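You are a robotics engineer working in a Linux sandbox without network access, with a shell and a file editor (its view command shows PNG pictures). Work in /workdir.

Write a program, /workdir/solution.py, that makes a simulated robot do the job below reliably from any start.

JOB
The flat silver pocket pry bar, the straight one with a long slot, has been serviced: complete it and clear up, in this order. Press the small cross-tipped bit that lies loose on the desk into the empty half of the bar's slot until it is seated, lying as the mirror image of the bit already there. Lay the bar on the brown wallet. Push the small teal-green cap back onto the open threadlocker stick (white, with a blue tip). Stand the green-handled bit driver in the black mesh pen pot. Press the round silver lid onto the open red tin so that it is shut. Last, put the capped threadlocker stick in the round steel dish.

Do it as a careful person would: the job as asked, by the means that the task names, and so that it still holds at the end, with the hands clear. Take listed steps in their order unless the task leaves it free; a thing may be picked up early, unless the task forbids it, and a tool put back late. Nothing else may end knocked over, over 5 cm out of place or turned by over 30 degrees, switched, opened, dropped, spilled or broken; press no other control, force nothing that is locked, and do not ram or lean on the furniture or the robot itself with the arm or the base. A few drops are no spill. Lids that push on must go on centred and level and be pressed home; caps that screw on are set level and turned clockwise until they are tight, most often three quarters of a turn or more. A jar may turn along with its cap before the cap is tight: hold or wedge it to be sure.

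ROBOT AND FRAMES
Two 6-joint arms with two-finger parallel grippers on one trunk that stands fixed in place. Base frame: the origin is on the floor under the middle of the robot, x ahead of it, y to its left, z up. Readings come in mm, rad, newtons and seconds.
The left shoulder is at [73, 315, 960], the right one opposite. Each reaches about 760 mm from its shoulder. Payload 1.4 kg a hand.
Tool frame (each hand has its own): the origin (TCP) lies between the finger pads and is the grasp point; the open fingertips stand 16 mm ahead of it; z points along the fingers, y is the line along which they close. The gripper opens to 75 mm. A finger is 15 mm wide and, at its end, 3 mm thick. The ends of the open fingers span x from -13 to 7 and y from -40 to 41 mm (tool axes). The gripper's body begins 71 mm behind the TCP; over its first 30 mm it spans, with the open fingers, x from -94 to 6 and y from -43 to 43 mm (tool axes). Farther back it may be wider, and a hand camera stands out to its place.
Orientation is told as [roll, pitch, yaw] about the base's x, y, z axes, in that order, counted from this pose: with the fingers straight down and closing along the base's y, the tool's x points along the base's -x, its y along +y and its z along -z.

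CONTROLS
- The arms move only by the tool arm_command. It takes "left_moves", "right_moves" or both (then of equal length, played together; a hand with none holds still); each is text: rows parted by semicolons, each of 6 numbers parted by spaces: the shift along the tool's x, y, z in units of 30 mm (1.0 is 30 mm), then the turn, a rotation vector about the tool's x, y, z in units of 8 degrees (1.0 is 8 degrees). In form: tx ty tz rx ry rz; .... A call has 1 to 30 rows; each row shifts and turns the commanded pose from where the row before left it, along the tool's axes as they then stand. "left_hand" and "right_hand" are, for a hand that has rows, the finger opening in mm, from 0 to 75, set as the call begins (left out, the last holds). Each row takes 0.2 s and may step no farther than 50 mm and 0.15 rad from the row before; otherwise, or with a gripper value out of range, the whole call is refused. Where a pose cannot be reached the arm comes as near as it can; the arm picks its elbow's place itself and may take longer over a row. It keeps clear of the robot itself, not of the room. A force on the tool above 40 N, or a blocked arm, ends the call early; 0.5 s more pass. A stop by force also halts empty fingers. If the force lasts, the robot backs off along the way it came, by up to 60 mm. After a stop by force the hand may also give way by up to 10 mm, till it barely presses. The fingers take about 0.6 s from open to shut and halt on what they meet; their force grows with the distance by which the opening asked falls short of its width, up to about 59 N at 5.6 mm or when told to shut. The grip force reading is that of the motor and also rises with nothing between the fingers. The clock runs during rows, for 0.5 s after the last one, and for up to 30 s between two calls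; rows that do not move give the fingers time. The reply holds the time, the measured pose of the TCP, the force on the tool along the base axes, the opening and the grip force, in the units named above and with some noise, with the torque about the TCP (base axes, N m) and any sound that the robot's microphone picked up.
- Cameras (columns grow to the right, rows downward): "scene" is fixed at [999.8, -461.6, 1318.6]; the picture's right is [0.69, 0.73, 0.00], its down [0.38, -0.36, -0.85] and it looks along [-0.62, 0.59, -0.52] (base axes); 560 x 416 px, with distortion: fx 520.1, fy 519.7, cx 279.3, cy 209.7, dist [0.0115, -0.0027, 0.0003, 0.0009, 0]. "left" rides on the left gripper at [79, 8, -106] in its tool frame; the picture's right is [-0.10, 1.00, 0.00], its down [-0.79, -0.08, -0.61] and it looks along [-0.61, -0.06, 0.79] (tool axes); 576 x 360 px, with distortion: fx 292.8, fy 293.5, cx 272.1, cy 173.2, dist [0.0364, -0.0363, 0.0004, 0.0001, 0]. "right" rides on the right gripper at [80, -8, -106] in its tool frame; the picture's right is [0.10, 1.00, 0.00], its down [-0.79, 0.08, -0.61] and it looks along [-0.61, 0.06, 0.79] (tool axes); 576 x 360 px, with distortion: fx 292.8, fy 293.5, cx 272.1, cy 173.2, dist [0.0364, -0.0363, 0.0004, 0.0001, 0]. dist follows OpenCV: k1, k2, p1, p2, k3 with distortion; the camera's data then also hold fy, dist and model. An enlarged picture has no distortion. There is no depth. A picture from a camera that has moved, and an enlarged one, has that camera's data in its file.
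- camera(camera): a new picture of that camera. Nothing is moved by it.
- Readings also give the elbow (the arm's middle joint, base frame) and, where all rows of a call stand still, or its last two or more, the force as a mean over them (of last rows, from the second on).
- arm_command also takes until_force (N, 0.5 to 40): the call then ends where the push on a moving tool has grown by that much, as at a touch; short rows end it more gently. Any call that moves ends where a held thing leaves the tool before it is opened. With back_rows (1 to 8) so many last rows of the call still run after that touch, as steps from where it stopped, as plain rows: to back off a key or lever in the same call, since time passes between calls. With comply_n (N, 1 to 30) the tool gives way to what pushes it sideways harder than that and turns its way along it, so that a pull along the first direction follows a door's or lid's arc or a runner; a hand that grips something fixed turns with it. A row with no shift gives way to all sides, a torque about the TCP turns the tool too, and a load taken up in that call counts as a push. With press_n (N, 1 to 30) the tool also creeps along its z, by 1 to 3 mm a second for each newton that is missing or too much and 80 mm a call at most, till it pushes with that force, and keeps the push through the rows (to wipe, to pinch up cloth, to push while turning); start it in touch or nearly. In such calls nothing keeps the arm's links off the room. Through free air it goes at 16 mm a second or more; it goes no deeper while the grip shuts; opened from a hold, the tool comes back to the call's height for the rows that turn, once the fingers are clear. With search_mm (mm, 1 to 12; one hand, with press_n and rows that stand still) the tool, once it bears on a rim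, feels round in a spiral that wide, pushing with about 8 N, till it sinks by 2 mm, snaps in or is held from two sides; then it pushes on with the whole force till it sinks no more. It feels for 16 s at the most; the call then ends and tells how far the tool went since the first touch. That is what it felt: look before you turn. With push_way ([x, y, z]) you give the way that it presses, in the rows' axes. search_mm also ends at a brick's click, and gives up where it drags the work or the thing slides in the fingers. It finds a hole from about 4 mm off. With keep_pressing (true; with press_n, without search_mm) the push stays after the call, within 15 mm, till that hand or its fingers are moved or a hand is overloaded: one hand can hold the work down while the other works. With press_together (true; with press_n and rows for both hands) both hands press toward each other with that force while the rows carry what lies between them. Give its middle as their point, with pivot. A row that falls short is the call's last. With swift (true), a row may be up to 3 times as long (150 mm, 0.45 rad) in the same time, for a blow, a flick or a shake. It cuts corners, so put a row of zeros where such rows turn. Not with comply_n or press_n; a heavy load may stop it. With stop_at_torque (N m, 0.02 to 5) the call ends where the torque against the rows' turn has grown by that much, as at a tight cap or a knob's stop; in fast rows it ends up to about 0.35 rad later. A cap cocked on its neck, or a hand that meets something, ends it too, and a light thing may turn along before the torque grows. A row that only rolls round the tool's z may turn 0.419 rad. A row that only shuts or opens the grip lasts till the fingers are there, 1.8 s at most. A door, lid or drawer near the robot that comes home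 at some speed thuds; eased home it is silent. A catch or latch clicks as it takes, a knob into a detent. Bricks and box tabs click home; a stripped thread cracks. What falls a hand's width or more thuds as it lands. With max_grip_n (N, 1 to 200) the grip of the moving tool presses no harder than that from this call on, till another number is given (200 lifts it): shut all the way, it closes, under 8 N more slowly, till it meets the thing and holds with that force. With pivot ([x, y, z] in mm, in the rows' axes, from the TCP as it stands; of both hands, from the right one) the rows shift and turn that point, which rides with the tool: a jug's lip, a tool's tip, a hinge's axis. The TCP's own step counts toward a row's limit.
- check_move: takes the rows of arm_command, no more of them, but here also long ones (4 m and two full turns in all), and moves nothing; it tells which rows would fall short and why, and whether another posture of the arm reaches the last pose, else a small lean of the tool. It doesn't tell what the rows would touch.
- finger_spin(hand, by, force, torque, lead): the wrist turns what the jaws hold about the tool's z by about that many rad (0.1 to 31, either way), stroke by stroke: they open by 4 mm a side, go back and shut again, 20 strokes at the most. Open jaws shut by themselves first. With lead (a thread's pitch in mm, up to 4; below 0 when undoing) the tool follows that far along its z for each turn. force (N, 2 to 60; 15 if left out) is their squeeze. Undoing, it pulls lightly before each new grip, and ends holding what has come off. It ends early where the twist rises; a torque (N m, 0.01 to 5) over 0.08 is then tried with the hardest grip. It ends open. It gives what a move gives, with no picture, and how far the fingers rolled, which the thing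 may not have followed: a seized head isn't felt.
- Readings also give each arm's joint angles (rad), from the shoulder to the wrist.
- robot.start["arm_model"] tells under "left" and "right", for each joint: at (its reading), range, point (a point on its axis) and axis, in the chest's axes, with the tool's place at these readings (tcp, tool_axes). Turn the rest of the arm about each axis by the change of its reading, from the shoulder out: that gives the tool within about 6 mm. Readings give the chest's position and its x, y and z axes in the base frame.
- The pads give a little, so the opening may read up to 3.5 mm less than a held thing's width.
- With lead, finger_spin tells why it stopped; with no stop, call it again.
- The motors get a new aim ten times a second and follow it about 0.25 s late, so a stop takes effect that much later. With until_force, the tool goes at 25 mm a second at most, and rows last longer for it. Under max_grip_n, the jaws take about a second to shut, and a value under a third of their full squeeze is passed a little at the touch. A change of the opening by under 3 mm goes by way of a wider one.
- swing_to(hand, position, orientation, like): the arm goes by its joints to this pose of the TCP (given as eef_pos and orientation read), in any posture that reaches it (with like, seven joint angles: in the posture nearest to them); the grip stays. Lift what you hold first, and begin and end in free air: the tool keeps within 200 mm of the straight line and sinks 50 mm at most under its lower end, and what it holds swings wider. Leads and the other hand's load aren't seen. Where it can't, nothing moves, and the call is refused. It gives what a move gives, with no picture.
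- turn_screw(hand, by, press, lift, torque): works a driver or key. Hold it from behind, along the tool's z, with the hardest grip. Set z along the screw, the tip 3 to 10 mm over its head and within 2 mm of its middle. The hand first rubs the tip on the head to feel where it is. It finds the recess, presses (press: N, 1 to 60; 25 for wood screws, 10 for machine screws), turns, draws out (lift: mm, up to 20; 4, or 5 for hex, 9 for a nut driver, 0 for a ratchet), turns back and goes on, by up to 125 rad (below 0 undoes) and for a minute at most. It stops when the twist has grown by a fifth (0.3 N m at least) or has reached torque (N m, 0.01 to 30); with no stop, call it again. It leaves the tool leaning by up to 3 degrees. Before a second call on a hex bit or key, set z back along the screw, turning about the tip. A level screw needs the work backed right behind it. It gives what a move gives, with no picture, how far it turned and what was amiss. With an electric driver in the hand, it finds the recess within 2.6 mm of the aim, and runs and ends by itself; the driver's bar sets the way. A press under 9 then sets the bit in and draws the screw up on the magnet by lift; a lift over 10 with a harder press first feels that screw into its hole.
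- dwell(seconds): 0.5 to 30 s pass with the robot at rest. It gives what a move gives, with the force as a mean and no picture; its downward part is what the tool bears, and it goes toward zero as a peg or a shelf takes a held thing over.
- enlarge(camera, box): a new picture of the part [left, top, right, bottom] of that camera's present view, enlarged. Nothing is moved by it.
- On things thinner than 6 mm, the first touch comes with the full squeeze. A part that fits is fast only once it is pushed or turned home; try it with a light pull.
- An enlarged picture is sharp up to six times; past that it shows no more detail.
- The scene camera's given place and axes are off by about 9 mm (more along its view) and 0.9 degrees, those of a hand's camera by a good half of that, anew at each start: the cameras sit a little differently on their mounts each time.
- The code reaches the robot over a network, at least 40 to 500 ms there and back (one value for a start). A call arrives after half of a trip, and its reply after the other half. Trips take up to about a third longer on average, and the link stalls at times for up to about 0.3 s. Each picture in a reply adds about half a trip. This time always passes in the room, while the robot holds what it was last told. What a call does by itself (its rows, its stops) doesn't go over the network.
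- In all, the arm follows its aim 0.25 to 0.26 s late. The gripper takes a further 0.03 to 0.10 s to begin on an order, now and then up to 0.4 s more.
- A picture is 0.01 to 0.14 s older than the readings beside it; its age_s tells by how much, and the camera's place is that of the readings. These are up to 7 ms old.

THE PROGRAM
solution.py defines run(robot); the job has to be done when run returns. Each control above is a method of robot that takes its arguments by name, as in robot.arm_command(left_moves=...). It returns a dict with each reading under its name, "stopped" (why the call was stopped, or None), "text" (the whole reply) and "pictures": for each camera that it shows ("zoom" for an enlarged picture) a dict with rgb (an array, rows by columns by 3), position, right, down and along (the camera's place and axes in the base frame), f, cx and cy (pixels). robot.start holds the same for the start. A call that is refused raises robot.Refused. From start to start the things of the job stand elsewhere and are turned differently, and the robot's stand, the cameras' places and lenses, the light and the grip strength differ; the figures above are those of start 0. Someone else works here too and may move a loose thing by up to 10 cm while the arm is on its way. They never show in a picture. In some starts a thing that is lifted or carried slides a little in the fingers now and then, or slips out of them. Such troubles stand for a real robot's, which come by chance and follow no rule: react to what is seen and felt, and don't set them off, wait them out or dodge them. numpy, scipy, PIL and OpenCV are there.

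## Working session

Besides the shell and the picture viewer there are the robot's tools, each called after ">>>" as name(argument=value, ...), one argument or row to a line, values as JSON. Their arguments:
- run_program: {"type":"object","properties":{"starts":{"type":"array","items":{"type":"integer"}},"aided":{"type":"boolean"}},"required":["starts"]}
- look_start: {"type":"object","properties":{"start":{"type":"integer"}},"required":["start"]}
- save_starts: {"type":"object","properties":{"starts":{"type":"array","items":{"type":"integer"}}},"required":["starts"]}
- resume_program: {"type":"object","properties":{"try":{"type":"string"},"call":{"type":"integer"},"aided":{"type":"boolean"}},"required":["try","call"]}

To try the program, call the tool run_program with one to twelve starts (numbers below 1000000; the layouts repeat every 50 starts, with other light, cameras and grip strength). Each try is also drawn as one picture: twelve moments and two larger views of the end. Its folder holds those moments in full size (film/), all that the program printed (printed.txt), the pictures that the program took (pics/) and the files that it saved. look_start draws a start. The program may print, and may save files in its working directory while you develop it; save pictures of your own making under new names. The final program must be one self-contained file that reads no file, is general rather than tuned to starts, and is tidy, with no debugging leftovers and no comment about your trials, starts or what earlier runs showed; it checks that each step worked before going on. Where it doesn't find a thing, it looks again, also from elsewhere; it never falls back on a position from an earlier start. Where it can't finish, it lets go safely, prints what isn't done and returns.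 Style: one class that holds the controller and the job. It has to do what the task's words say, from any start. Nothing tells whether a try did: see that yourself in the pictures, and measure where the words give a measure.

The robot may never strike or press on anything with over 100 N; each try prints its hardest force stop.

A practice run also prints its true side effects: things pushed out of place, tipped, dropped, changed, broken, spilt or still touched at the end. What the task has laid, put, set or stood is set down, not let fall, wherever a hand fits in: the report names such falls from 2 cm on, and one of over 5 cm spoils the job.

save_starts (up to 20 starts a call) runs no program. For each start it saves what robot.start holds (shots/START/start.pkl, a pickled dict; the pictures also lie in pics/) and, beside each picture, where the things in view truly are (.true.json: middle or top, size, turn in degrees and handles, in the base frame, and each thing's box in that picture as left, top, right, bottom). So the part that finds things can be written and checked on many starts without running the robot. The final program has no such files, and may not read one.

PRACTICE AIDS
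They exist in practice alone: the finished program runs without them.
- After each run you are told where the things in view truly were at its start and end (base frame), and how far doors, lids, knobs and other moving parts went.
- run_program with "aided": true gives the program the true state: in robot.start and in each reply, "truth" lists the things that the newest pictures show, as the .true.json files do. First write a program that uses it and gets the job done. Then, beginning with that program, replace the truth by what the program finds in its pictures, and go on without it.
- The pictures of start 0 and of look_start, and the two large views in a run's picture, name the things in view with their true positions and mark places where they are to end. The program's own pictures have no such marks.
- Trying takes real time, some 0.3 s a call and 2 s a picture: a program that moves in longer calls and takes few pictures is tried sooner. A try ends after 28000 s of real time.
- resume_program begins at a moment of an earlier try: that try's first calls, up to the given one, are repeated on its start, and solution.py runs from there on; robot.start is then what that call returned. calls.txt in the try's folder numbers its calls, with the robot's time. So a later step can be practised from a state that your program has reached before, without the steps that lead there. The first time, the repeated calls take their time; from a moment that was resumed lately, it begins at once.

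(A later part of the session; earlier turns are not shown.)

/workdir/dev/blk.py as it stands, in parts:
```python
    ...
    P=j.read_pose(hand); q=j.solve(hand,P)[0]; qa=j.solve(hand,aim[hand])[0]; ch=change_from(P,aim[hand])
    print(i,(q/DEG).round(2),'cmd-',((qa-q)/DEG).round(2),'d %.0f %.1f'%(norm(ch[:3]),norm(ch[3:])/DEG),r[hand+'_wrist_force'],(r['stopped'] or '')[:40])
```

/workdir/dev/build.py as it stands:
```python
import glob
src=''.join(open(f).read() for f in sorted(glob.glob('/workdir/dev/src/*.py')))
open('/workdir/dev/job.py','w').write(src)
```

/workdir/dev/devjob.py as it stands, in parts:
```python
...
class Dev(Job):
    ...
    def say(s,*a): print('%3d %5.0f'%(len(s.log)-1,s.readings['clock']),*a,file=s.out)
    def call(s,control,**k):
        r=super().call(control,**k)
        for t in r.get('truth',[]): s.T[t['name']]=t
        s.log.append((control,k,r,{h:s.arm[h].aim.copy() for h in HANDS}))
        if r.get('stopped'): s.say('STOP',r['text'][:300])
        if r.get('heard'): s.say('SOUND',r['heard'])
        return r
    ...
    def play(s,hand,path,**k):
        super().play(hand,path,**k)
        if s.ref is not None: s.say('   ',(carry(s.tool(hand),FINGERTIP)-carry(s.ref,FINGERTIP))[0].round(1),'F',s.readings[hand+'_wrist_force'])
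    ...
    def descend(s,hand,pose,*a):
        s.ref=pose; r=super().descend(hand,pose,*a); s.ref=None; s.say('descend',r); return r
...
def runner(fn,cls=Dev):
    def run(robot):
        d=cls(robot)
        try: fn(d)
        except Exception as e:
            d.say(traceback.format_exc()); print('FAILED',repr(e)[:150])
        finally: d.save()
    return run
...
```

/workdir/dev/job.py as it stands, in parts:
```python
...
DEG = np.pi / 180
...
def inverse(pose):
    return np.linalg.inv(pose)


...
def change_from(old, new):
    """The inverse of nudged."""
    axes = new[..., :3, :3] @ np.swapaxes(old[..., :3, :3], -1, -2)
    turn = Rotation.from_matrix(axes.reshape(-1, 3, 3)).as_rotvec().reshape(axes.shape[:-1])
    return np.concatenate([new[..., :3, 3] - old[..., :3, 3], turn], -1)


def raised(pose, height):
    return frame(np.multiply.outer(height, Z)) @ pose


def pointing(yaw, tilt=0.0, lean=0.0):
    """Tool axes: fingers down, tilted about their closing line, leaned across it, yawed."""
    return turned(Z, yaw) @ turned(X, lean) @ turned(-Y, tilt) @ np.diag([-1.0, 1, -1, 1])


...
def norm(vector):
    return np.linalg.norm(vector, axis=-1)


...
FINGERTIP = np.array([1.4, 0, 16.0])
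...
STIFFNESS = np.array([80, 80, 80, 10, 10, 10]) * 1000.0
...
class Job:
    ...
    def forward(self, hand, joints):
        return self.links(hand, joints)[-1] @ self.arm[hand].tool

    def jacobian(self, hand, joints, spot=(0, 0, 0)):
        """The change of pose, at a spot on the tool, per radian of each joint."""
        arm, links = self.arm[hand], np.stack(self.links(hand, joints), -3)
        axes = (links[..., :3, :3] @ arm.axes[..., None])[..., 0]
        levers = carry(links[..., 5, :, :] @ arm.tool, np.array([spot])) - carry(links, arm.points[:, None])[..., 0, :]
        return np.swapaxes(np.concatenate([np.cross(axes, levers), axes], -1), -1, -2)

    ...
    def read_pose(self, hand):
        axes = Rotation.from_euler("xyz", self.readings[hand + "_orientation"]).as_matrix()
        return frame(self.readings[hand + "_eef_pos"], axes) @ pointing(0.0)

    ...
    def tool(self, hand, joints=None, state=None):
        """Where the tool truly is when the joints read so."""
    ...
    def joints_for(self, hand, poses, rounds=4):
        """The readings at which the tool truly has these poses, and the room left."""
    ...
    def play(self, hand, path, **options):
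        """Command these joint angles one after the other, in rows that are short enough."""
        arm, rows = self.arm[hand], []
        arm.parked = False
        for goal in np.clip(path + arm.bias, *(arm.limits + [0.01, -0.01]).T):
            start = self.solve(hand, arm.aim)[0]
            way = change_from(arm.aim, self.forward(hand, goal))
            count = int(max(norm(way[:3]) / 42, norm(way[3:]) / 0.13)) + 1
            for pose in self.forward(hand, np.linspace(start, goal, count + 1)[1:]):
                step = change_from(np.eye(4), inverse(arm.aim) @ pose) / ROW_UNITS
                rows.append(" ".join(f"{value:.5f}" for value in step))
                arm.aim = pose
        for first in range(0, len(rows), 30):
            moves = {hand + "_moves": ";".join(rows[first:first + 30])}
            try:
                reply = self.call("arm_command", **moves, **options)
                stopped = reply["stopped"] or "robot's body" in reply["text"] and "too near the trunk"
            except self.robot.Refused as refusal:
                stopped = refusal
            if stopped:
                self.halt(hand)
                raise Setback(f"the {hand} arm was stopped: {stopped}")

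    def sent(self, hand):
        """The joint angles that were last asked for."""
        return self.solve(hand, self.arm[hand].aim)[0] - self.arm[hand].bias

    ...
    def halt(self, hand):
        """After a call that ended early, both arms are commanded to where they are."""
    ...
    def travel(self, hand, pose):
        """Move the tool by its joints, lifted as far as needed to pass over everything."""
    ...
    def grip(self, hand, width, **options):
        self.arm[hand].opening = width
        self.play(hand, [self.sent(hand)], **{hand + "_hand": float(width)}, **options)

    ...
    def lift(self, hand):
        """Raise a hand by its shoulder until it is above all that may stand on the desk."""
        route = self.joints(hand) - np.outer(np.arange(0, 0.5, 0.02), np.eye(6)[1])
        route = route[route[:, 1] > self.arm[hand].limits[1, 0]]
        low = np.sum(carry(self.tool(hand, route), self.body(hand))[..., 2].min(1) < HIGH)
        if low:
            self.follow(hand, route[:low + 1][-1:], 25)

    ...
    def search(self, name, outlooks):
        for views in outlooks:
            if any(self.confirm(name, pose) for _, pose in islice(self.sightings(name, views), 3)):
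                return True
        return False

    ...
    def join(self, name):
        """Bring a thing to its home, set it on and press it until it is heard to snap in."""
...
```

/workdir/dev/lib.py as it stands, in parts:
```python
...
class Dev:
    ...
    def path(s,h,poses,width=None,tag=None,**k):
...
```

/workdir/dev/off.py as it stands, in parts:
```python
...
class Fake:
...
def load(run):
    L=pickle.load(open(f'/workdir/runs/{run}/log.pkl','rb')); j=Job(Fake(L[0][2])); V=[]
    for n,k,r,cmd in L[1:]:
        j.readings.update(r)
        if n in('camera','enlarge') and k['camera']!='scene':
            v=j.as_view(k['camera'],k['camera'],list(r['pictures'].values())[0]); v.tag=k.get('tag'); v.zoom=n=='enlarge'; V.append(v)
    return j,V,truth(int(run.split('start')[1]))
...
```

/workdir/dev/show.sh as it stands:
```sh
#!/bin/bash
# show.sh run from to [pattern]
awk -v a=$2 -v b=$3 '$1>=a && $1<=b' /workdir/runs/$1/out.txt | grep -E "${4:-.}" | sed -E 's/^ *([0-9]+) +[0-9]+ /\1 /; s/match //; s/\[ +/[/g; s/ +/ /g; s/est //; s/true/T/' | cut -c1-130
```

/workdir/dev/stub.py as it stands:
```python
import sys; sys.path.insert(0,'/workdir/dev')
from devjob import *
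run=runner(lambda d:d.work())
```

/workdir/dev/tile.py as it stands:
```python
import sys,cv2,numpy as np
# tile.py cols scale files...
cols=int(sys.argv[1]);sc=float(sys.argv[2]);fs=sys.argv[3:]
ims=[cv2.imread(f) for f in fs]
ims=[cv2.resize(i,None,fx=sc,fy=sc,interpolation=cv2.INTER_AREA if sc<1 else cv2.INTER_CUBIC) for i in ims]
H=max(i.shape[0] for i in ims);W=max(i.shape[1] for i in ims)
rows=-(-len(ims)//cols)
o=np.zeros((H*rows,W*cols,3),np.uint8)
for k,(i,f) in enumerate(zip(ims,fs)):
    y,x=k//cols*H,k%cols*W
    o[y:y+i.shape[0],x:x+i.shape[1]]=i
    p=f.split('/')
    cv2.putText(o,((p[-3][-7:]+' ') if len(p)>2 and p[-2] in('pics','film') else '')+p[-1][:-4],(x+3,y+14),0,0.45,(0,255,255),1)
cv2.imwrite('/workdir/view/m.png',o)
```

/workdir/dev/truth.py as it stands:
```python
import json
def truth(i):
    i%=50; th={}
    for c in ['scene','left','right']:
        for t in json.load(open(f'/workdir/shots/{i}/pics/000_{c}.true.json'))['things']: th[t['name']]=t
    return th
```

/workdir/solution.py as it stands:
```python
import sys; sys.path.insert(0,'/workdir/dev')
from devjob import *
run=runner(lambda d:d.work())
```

```bash
cd /workdir; cp dev/stub.py solution.py; grep -v -E '    \[|descend|STOP' runs/027_start3/out.txt | cut -c10-170
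```

```text
 mm per N 4.5266725122076625
 static 50 d 48 6.2 [537.5 522.6 774.8] [-7.6, -3.7, 10.2] None
 static 80 d 77 9.7 [537.4 521.5 774.1] [2.0, 2.0, 16.9] None
 static 100 d 95 11.9 [537.3 521.1 772.7] [-3.4, -0.4, 20.1] None
 static 110 d 105 13.2 [537.2 520.8 772.3] [-3.2, -1.3, 22.6] None
 static 118 d 110 13.8 [535.7 520.3 770.8] [2.2, 1.8, 24.6] None
 static 126 d 117 14.8 [535.6 520.  770.3] [0.4, 1.5, 25.1] None
 static 134 d 124 15.4 [535.5 519.9 769.4] [-2.6, -1.4, 27.3] None
 static 142 d 140 17.5 [538.4 522.7 776.7] [-2.2, -1.1, 2.5] None
 static 150 d 148 18.4 [538.9 521.8 776.7] [6.0, 2.7, 6.2] None
 static 160 d 157 19.4 [538.5 522.1 775.8] [-2.3, -2.4, 6.6] None
 static 170 d 166 20.7 [538.3 522.1 775.3] [-5.1, -1.3, 8.0] None
 static 180 d 174 21.6 [538.1 521.5 774.9] [-6.8, -2.0, 9.8] None
 Traceback (most recent call last):
workdir/dev/devjob.py", line 84, in run
fn(d)
~~^^^
olution.py", line 17, in fn
give=touch()
     ~~~~~^^
olution.py", line 10, in touch
~~~^^^^^^^^^^^^^^^^^^^^^^
workdir/runs/027_start3/job_used.py", line 963, in travel
follow(hand, best[1], 30 if self.held(hand) else 38)
~~~~~~^^^^^^^^^^^^^^^^^^^^^^^^^^^^^^^^^^^^^^^^^^^^^^
workdir/runs/027_start3/job_used.py", line 938, in follow
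 Setback(f"the {hand} arm did not get where it was sent")
ck: the left arm did not get where it was sent
```

```bash
cd /workdir/dev; python - <<'E'
import pickle
L=pickle.load(open('/workdir/runs/027_start3/log.pkl','rb'))
for i in range(12,19):
    r=L[i][2]; print(i,r['clock'],r['left_wrist_force'],r['left_torque'],[l[:200] for l in r['text'].split('\n') if not l.startswith(('left_','right_','clock','chest','truth'))][:3])
for run,i in (('026_start0',194),('026_start1',241)):
    L=pickle.load(open(f'/workdir/runs/{run}/log.pkl','rb')); print(L[i][2]['clock']-L[i-1][2]['clock'],L[i][2]['stopped'])
E
```

```text
12 24.2 [0.4, 1.5, 25.1] [-0.08, -0.02, 0.0] ["left joints allow a turn about the tool's z of: [2.094, -2.094]"]
13 25.8 [-2.6, -1.4, 27.3] [-0.05, -0.09, -0.03] ["left joints allow a turn about the tool's z of: [2.094, -2.094]"]
14 27.9 [-2.2, -1.1, 2.5] [-0.08, 0.02, 0.07] ["left joints allow a turn about the tool's z of: [2.094, -2.094]"]
15 29.5 [6.0, 2.7, 6.2] [0.02, 0.02, 0.02] ["left joints allow a turn about the tool's z of: [2.094, -2.094]"]
16 31.1 [-2.3, -2.4, 6.6] [0.05, 0.04, -0.02] ["left joints allow a turn about the tool's z of: [2.094, -2.094]"]
17 32.7 [-5.1, -1.3, 8.0] [-0.01, -0.05, 0.01] ["left joints allow a turn about the tool's z of: [2.094, -2.094]"]
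18 34.3 [-6.8, -2.0, 9.8] [0.04, 0.0, -0.02] ["left joints allow a turn about the tool's z of: [2.094, -2.094]"]
1.7999999999999545 stopped in row 3 (left hand): the arm was blocked; the commanded pose is now the measured one
1.5 stopped in row 3 (left hand): the arm was blocked (hand on something outside); the commanded pose is now the measured one
```

```bash
cd /workdir/dev; python - <<'E'
from off import *
import glob,re
for f in sorted(glob.glob('/workdir/runs/0[12]*/out.txt')):
    t=open(f).read()
    if 'STEP shut_tin' not in t: continue
    t=t[t.index('STEP shut_tin'):]; t=t[:t.index('STEP put')] if 'STEP put' in t else t
    m=re.search(r'(\d+) +\d+ SOUND snap',t)
    if not m: print(f[14:25],'none'); continue
    i=int(m[1]); L=pickle.load(open(f.replace('out.txt','log.pkl'),'rb')); j=Job(Fake(L[0][2])); o=[]
    h=[k for k in L[i][1] if k.endswith('moves')][0][:-6]
    for n in range(i-2,i+1):
        j.readings.update(L[n][2]); a=L[n][3][h]; o.append((round(norm(change_from(j.read_pose(h),a)[:3])),j.readings[h+'_wrist_force'][2]))
    print(f[14:25],h,round(norm(j.read_pose(h)[:2,3]-j.arm[h].points[0,:2])),o)
E
cd ..; cat > solution.py <<'E'
import sys; sys.path.insert(0,'/workdir/dev')
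from devjob import *
def fn(d):
    hand='left'; d.lift(hand); d.grip(hand,0); arm=d.arm[hand]
    def rep(tag):
        ch=change_from(d.read_pose(hand),arm.aim); d.say(tag,'d %.0f %.1f'%(norm(ch[:3]),norm(ch[3:])/DEG),d.read_pose(hand)[:3,3].round(1),d.readings[hand+'_wrist_force'],d.readings['stopped'])
    for tilt,place in ((10,[540,520,776]),(42,[610,520,776])):
        pose=pointing(0.4,tilt*DEG); pose[:3,3]=place
        def touch():
            d.halt(hand); d.travel(hand,raised(pose,30)); d.descend(hand,pose,20); p=d.tool(hand); goal=d.joints_for(hand,raised(p,-1))[0]
            return goal,-d.jacobian(hand,goal,FINGERTIP)[2]/STIFFNESS
        goal,give=touch(); per=norm(change_from(d.forward(hand,goal),d.forward(hand,goal+give))[:3]); d.say('mm per N',per)
        try:
            d.play(hand,np.linspace(d.sent(hand),goal+give*90/per,6)[1:]); rep('pre')
            for far in (135,150,170,190):
                d.play(hand,goal+np.outer([110,(110+far)/2,far,(110+far)/2,100,90],give)/per); rep('pulse %d'%far)
        except Setback as e: rep('stop')
        goal,give=touch()
        try:
            d.play(hand,np.linspace(d.sent(hand),goal+give*90/per,6)[1:]); rep('pre')
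            for n in (22,26,30,30):
                way=(inverse(arm.aim)[:3,:3]@-Z).round(3).tolist()
                r=d.call('arm_command',left_moves=';'.join(['0 0 0 0 0 0']*8),press_n=n,push_way=way,keep_pressing=True); rep('press_n %d'%n); d.say([l for l in r['text'].split('\n') if 'press' in l])
            d.call('dwell',seconds=1); rep('after')
        except Setback as e: rep('stop')
        goal,give=touch()
        try:
            for n in (10,22,30,30):
                way=(inverse(arm.aim)[:3,:3]@-Z).round(3).tolist()
                r=d.call('arm_command',left_moves=';'.join(['0 0 0 0 0 0']*15),press_n=n,push_way=way); rep('only press_n %d'%n); d.say([l for l in r['text'].split('\n') if 'press' in l])
            d.call('dwell',seconds=1); rep('after')
        except Setback as e: rep('stop')
        d.halt(hand); d.lift(hand)
run=runner(fn)
E
```

```text
015_start5/ left 330 [(44, 19.5), (53, 22.5), (59, 26.6)]
017_start12 none
018_start0/ none
018_start12 left 465 [(78, 21.0), (92, 23.1), (106, 28.4)]
018_start8/ left 417 [(67, 20.2), (79, 24.0), (89, 27.5)]
020_start0/ none
020_start14 left 397 [(63, 19.6), (74, 23.5), (82, 26.7)]
021_start0/ left 331 [(56, 19.5), (65, 22.9), (72, 25.0)]
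021_start8/ left 417 [(66, 20.3), (77, 25.2), (86, 28.6)]
026_start0/ left 337 [(61, 29.4), (72, 35.2), (8, 4.3)]
026_start1/ right 460 [(105, 19.8), (123, 24.9), (140, 26.3)]
```

>>> run_program(
  starts=[3],
  aided=true,
)

```text
start 3: the program ran to its end; ended at 168 s after 72 calls; force stops 3, the hardest at 40 N; side effects: none; picture: runs/028_start3/film.png
truly, at the start (base frame, mm): pocket pry bar middle [482.0, 340.0, 764.0], turned -47.0 degrees; wallet middle [536.0, 168.0, 769.0], turned -133.0 degrees; threadlocker stick middle [562.0, -121.0, 794.0], turned -33.0 degrees; magnetic bit handle middle [466.0, -68.0, 771.0], turned -24.0 degrees; pen pot middle [718.0, -148.0, 809.0], turned -175.0 degrees; lever-lid tin middle [357.0, 12.0, 789.0], turned -128.0 degrees; steel parts dish middle [664.0, 42.0, 781.0], turned 165.0 degrees; pry bar cover plate middle [473.0, 349.0, 768.0], turned -47.0 degrees; flat bit middle [474.0, 348.0, 766.0], turned -47.0 degrees; socket-end screw middle [440.0, 385.0, 767.0], turned -47.0 degrees; cross bit middle [411.0, 213.0, 763.0], turned -45.0 degrees; tip-end screw middle [515.0, 304.0, 767.0], turned -47.0 degrees; tin lid middle [346.0, 177.0, 764.0], turned -45.0 degrees; threadlocker cap middle [573.0, -63.0, 772.0], turned -45.0 degrees
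truly, at the end (base frame, mm): pocket pry bar middle [482.0, 340.0, 764.0], turned -47.0 degrees; wallet middle [536.0, 168.0, 769.0], turned -133.0 degrees; threadlocker stick middle [562.0, -121.0, 794.0], turned -33.0 degrees; magnetic bit handle middle [466.0, -68.0, 771.0], turned -24.0 degrees; pen pot middle [718.0, -148.0, 809.0], turned -175.0 degrees; lever-lid tin middle [357.0, 12.0, 789.0], turned -128.0 degrees; steel parts dish middle [664.0, 42.0, 781.0], turned 165.0 degrees; bunch of keys middle [700.0, 615.0, 763.0], turned -15.0 degrees; coin middle [778.0, 658.0, 761.0], turned -45.0 degrees; wristwatch middle [813.0, 474.0, 765.0], turned -48.0 degrees; coin middle [757.0, 693.0, 761.0], turned -45.0 degrees; threadlocker cap middle [573.0, -63.0, 772.0], turned -45.0 degrees; pry bar cover plate middle [473.0, 349.0, 768.0], turned -47.0 degrees; socket-end screw middle [440.0, 385.0, 767.0], turned -47.0 degrees; flat bit middle [474.0, 348.0, 766.0], turned -47.0 degrees; tip-end screw middle [515.0, 304.0, 767.0], turned -47.0 degrees
```

```bash
cd /workdir; cp dev/stub.py solution.py; grep -v -E '    \[|descend|STOP|\[\]' runs/028_start3/out.txt | cut -c10-190
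```

```text
 mm per N 4.547725810102686
 pre d 80 10.5 [535.8 520.7 773.8] [4.8, 3.1, 16.3] None
 pulse 135 d 80 10.1 [535.7 520.3 773.5] [-4.1, -1.8, 16.2] None
 pulse 150 d 80 10.2 [535.7 520.4 773.5] [-4.5, -1.6, 15.8] None
pos: [537.6, 521.8, 776.4]
ntation: [0.003, -0.181, 0.405]
t_force: [-0.4, -1.1, 5.1]
ue: [0.02, -0.02, -0.02]
h: 0.0
p_force: 42.6
t angles: [-0.433, 1.302, 0.0, 0.546, 1.112, 1.569, -0.028]
w: [310.1, 412.3, 1027.9
 stop d 1 0.3 [538.2 522.2 777.6] [8.0, 3.8, 1.2] None
 pre d 90 11.4 [536.5 520.2 773.4] [3.2, 3.1, 18.2] None
 press_n 22 d 89 11.3 [536.5 520.4 772.7] [-3.2, -1.6, 22.4] None
 ['left_still pressing with: 22']
 press_n 26 d 88 11.0 [536.5 520.6 771.8] [-3.3, -2.1, 24.7] None
 ['left_still pressing with: 26']
pos: [533.8, 519.5, 776.9]
ntation: [0.002, -0.155, 0.389]
t_force: [4.2, 1.9, 3.3]
 force: [-4.73, -1.68, 27.36]
ue: [0.02, 0.04, 0.01]
h: 0.0
p_force: 42.2
t angles: [-0.431, 1.328, 0.0, 0.494, 1.164, 1.566, -0.042
 press_n 30 d 91 10.1 [533.8 519.5 776.9] [4.2, 1.9, 3.3] stopped in row 8 (left hand): the arm was blocked (hand on something outside); the commanded pose is now the measured one
 press_n 30 d 89 9.3 [534.3 520.  774.2] [-2.9, -1.9, 16.2] None
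 ['left_still pressing with: 30']
 after d 89 9.3 [534.3 519.9 774.3] [-3.5, -2.2, 15.3] None
 only press_n 10 d 6 0.6 [538.1 522.5 775.4] [-0.9, -0.6, 10.8] None
 only press_n 22 d 4 0.5 [538.2 522.4 773.1] [-7.2, -3.0, 22.2] None
 only press_n 30 d 3 0.1 [538.1 522.9 771.7] [-7.5, -4.0, 29.8] None
 only press_n 30 d 2 0.1 [538.2 522.8 771.5] [-4.3, -1.6, 30.9] None
 after d 2 0.1 [538.2 522.8 771.5] [-4.9, -2.2, 30.6] None
 mm per N 9.766842300886742
 pre d 85 13.3 [609.1 521.2 772.6] [0.0, 0.6, 9.1] None
 pulse 135 d 85 13.3 [609.1 521.2 772.6] [-1.7, -0.3, 9.4] None
 pulse 150 d 85 13.4 [608.5 521.8 772.4] [-2.9, -1.9, 9.1] None
 pulse 170 d 85 13.3 [608.5 521.8 772.4] [-3.6, -0.9, 8.9] None
 pulse 190 d 85 13.4 [609.2 520.3 772.5] [-1.3, 0.4, 9.7] None
 pre d 85 13.4 [607.8 522.1 772.7] [-1.1, -0.5, 8.6] None
 press_n 22 d 84 13.2 [608.  522.1 770.5] [-12.2, -5.1, 21.7] None
 ['left_still pressing with: 22']
 press_n 26 d 83 12.6 [608.  522.4 769.7] [-16.4, -6.6, 26.8] None
 ['left_still pressing with: 26']
 press_n 30 d 82 12.2 [608.  522.4 768.5] [-19.0, -7.0, 29.4] None
 ['left_still pressing with: 30']
 press_n 30 d 80 11.9 [607.8 521.1 765.6] [-20.7, -7.4, 31.0] None
 ['left_still pressing with: 30']
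 after d 80 11.9 [607.7 521.6 765.8] [-18.6, -7.7, 29.3] None
 only press_n 10 d 6 0.8 [614.2 524.2 773.7] [-9.9, -3.3, 12.2] None
pos: [616.9, 528.9, 775.7]
ntation: [0.024, -0.819, 0.395]
t_force: [2.4, 2.0, 1.1]
 force: [-17.81, -7.05, 17.87]
ue: [0.02, -0.02, 0.0]
h: 0.1
p_force: 0.8
t angles: [-0.38, 0.997, 0.0, 1.363, -0.035, 1.606, 0.009
 only press_n 22 d 11 1.8 [616.9 528.9 775.7] [2.4, 2.0, 1.1] stopped in row 7 (left hand): the force on the tool passed its limit at 40 N (the readings are from after the stop); th
pos: [632.2, 535.5, 775.3]
ntation: [0.024, -0.883, 0.393]
t_force: [0.6, 0.5, 0.7]
 force: [-11.63, -4.36, 10.89]
ue: [0.0, 0.13, 0.02]
h: 0.0
p_force: 0.1
t angles: [-0.382, 1.035, 0.0, 1.332, -0.108, 1.604, 0.007
 only press_n 30 d 26 5.4 [632.2 535.5 775.3] [0.6, 0.5, 0.7] stopped in row 11 (left hand): the force on the tool passed its limit at 40 N (the readings are from after the stop); t
pos: [642.5, 539.7, 775.1]
ntation: [0.026, -0.927, 0.393]
t_force: [0.4, 0.2, -0.3]
 force: [-10.45, -4.31, 7.45]
ue: [-0.02, 0.07, 0.03]
h: 0.0
p_force: 0.0
t angles: [-0.382, 1.063, 0.0, 1.307, -0.155, 1.606, 0.0
 only press_n 30 d 37 7.9 [642.5 539.7 775.1] [0.4, 0.2, -0.3] stopped in row 7 (left hand): the force on the tool passed its limit at 40 N (the readings are from after the stop); t
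 after d 37 7.9 [642.6 539.8 775.2] [0.8, 0.7, 0.8] None
```

```bash
cd /workdir; dev/show.sh 026_start0 316 344 | cut -c1-100;  dev/show.sh 026_start1 300 338 | grep -v settle | cut -c1-100
```

```text
316 l f703 lid sc0.80 q0.84 sh0.95 su0 [383.9 210.1 822.6] 31 0 T [386 211 822] -14 0
317 l f535 tin sc0.84 q0.66 sh0.58 su0 [383.8 210.1 788.5] 1 0 T [384 211 789] -51 0
318 [1.6 -0.4 3.2] F [2.8, -2.1, 1.3]
319 [1.5 -0.4 2.9] F [4.3, -1.0, 4.0]
319 descend True
319 RELEASE lid [1.5 -0.4 57.4]
324 l f602 tin sc0.86 q0.68 sh0.61 su1 [383.9 210. 788.5] 1 0 T [384 211 789] -51 0
325 l f653 lid sc0.79 q0.81 sh1.00 su2 [384.3 209.9 818.9] 30 5 T [387 210 818] -14 4
330 settle 3 from [-0.6 0. -8.3] to [-0.7 0.1 0.4] b [-0. -0.2 0. ]
331 [0.9 -0.1 0.2] F [3.0, -0.3, 0.8]
332 [0.6 -0.1 -1.3] F [3.2, -0.5, 3.3]
333 [0.4 -0.1 -1.9] F [3.1, 0.3, 4.3]
333 descend True
334 [1. -0.1 -1.1] F [-2.9, 1.8, 3.3]
335 [1.6 -0.3 -1.3] F [-0.4, 0.4, 6.4]
336 [1.7 -0.3 -1.3] F [2.2, -1.0, 12.6]
337 [1.6 -0.3 -1.4] F [1.8, -1.0, 15.4]
338 [1.3 -0.3 -2.2] F [1.1, 0.6, 19.3]
339 [0.9 -0.2 -2.9] F [0.5, -0.5, 22.5]
340 [-1.1 0. -4.9] F [1.2, -0.8, 26.1]
341 [-3.2 0.6 -8.7] F [0.4, -0.1, 29.4]
342 [-3.2 0.6 -9.7] F [0.0, -0.3, 35.2]
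343 SOUND snap
343 [-1.2 0.6 -1.6] F [-4.1, 0.6, 4.3]
343 press None
344 STEP put_stick
344 PLAN capped stick left tilt 50 [-5. 3. 52.] 0.6s 
300 [-5.7 -8. 16.2] F [0.4, -1.3, 1.2]
301 [-6. -8. 16.1] F [-1.9, -1.3, -0.4]
302 r f967 lid sc0.82 q0.77 sh0.99 su4 [426.8 -6.9 829.6] -0 4 T [427 -10 829] -47 5
303 r f609 tin sc0.76 q0.73 sh0.60 su0 [427.8 -6.5 788.5] -0 0 T [427 -10 789] -154 0
304 [-6.7 -8.4 14.2] F [-1.7, -1.4, -0.9]
305 [-5.7 -7.5 15.5] F [1.0, 1.4, -0.5]
306 [-5.7 -7.5 18.3] F [-2.0, -0.5, -0.7]
307 r f983 lid sc0.85 q0.83 sh0.99 su2 [427.3 -6.5 831.2] -0 1 T [427 -9 832] -48 2
308 r f631 tin sc0.78 q0.74 sh0.57 su0 [427.7 -6.5 788.5] -0 0 T [427 -10 789] -154 0
309 [-6.5 -7.9 10.5] F [1.2, 1.3, 1.5]
310 r f983 lid sc0.85 q0.87 sh1.00 su1 [426.4 -6.9 823.3] 0 0 T [427 -9 824] -47 1
311 r f592 tin sc0.75 q0.73 sh0.62 su0 [427.7 -6.6 788.5] -0 0 T [427 -10 789] -154 0
312 [-5.7 -7.1 10.7] F [1.7, 1.6, 0.1]
313 r f983 lid sc0.85 q0.86 sh1.00 su1 [427.5 -6.5 823.7] -0 0 T [427 -9 824] -47 1
314 r f599 tin sc0.72 q0.75 sh0.60 su1 [427.8 -6.6 788.5] -0 0 T [427 -10 789] -154 0
315 [-0.9 -0.9 1.7] F [-0.7, -0.8, 0.3]
316 [-0.9 -0.6 -0.6] F [1.1, 0.1, 3.6]
317 [-0.8 -0.5 -0.5] F [2.0, 1.5, 3.1]
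317 descend True
317 RELEASE lid [-0.6 -0.4 53.9]
322 r f692 tin sc0.79 q0.68 sh0.52 su5 [427.6 -6.5 788.5] 0 0 T [426 -8 789] -155 0
323 r f810 lid sc0.92 q0.88 sh1.00 su0 [426.9 -6.4 818.3] 0 0 T [426 -8 818] -48 0
328 [0.7 0.9 2.5] F [2.8, 3.1, 2.2]
329 [0.9 1.1 2.5] F [2.9, 1.8, 2.5]
329 descend True
330 [-1.5 0.4 2.6] F [-2.6, -1.9, 3.3]
331 [-2.1 0.2 1.3] F [-2.8, -1.9, 6.7]
332 [-3.1 -0.1 0.8] F [-1.3, 0.0, 10.8]
333 [-4.5 -0.5 -0.4] F [1.6, 1.1, 15.4]
334 [-5.5 -1.2 -1.7] F [0.2, -1.0, 19.8]
335 [-7.5 -2.5 -4.3] F [1.3, 1.2, 24.9]
336 SOUND snap
336 [-9. -3.6 -10.1] F [0.6, 0.2, 26.3]
337 [-2.3 1.9 0.7] F [-1.7, -2.1, 2.9]
337 press None
338 STEP put_stick
338 PLAN capped stick right tilt 70 [-7. -2. 72.] 24.9s 
```

```bash
cd /workdir; cat dev/ovs.sh; dev/ovs.sh 026_start0 2 1.3 316 317 324 325
```

```text
#!/bin/bash
# ovs.sh run cols scale n n n
r=$1; c=$2; s=$3; shift 3; python /workdir/dev/tile.py $c $s $(for n in "$@"; do printf "/workdir/runs/$r/ov/%03d.jpg " $n; done)
```

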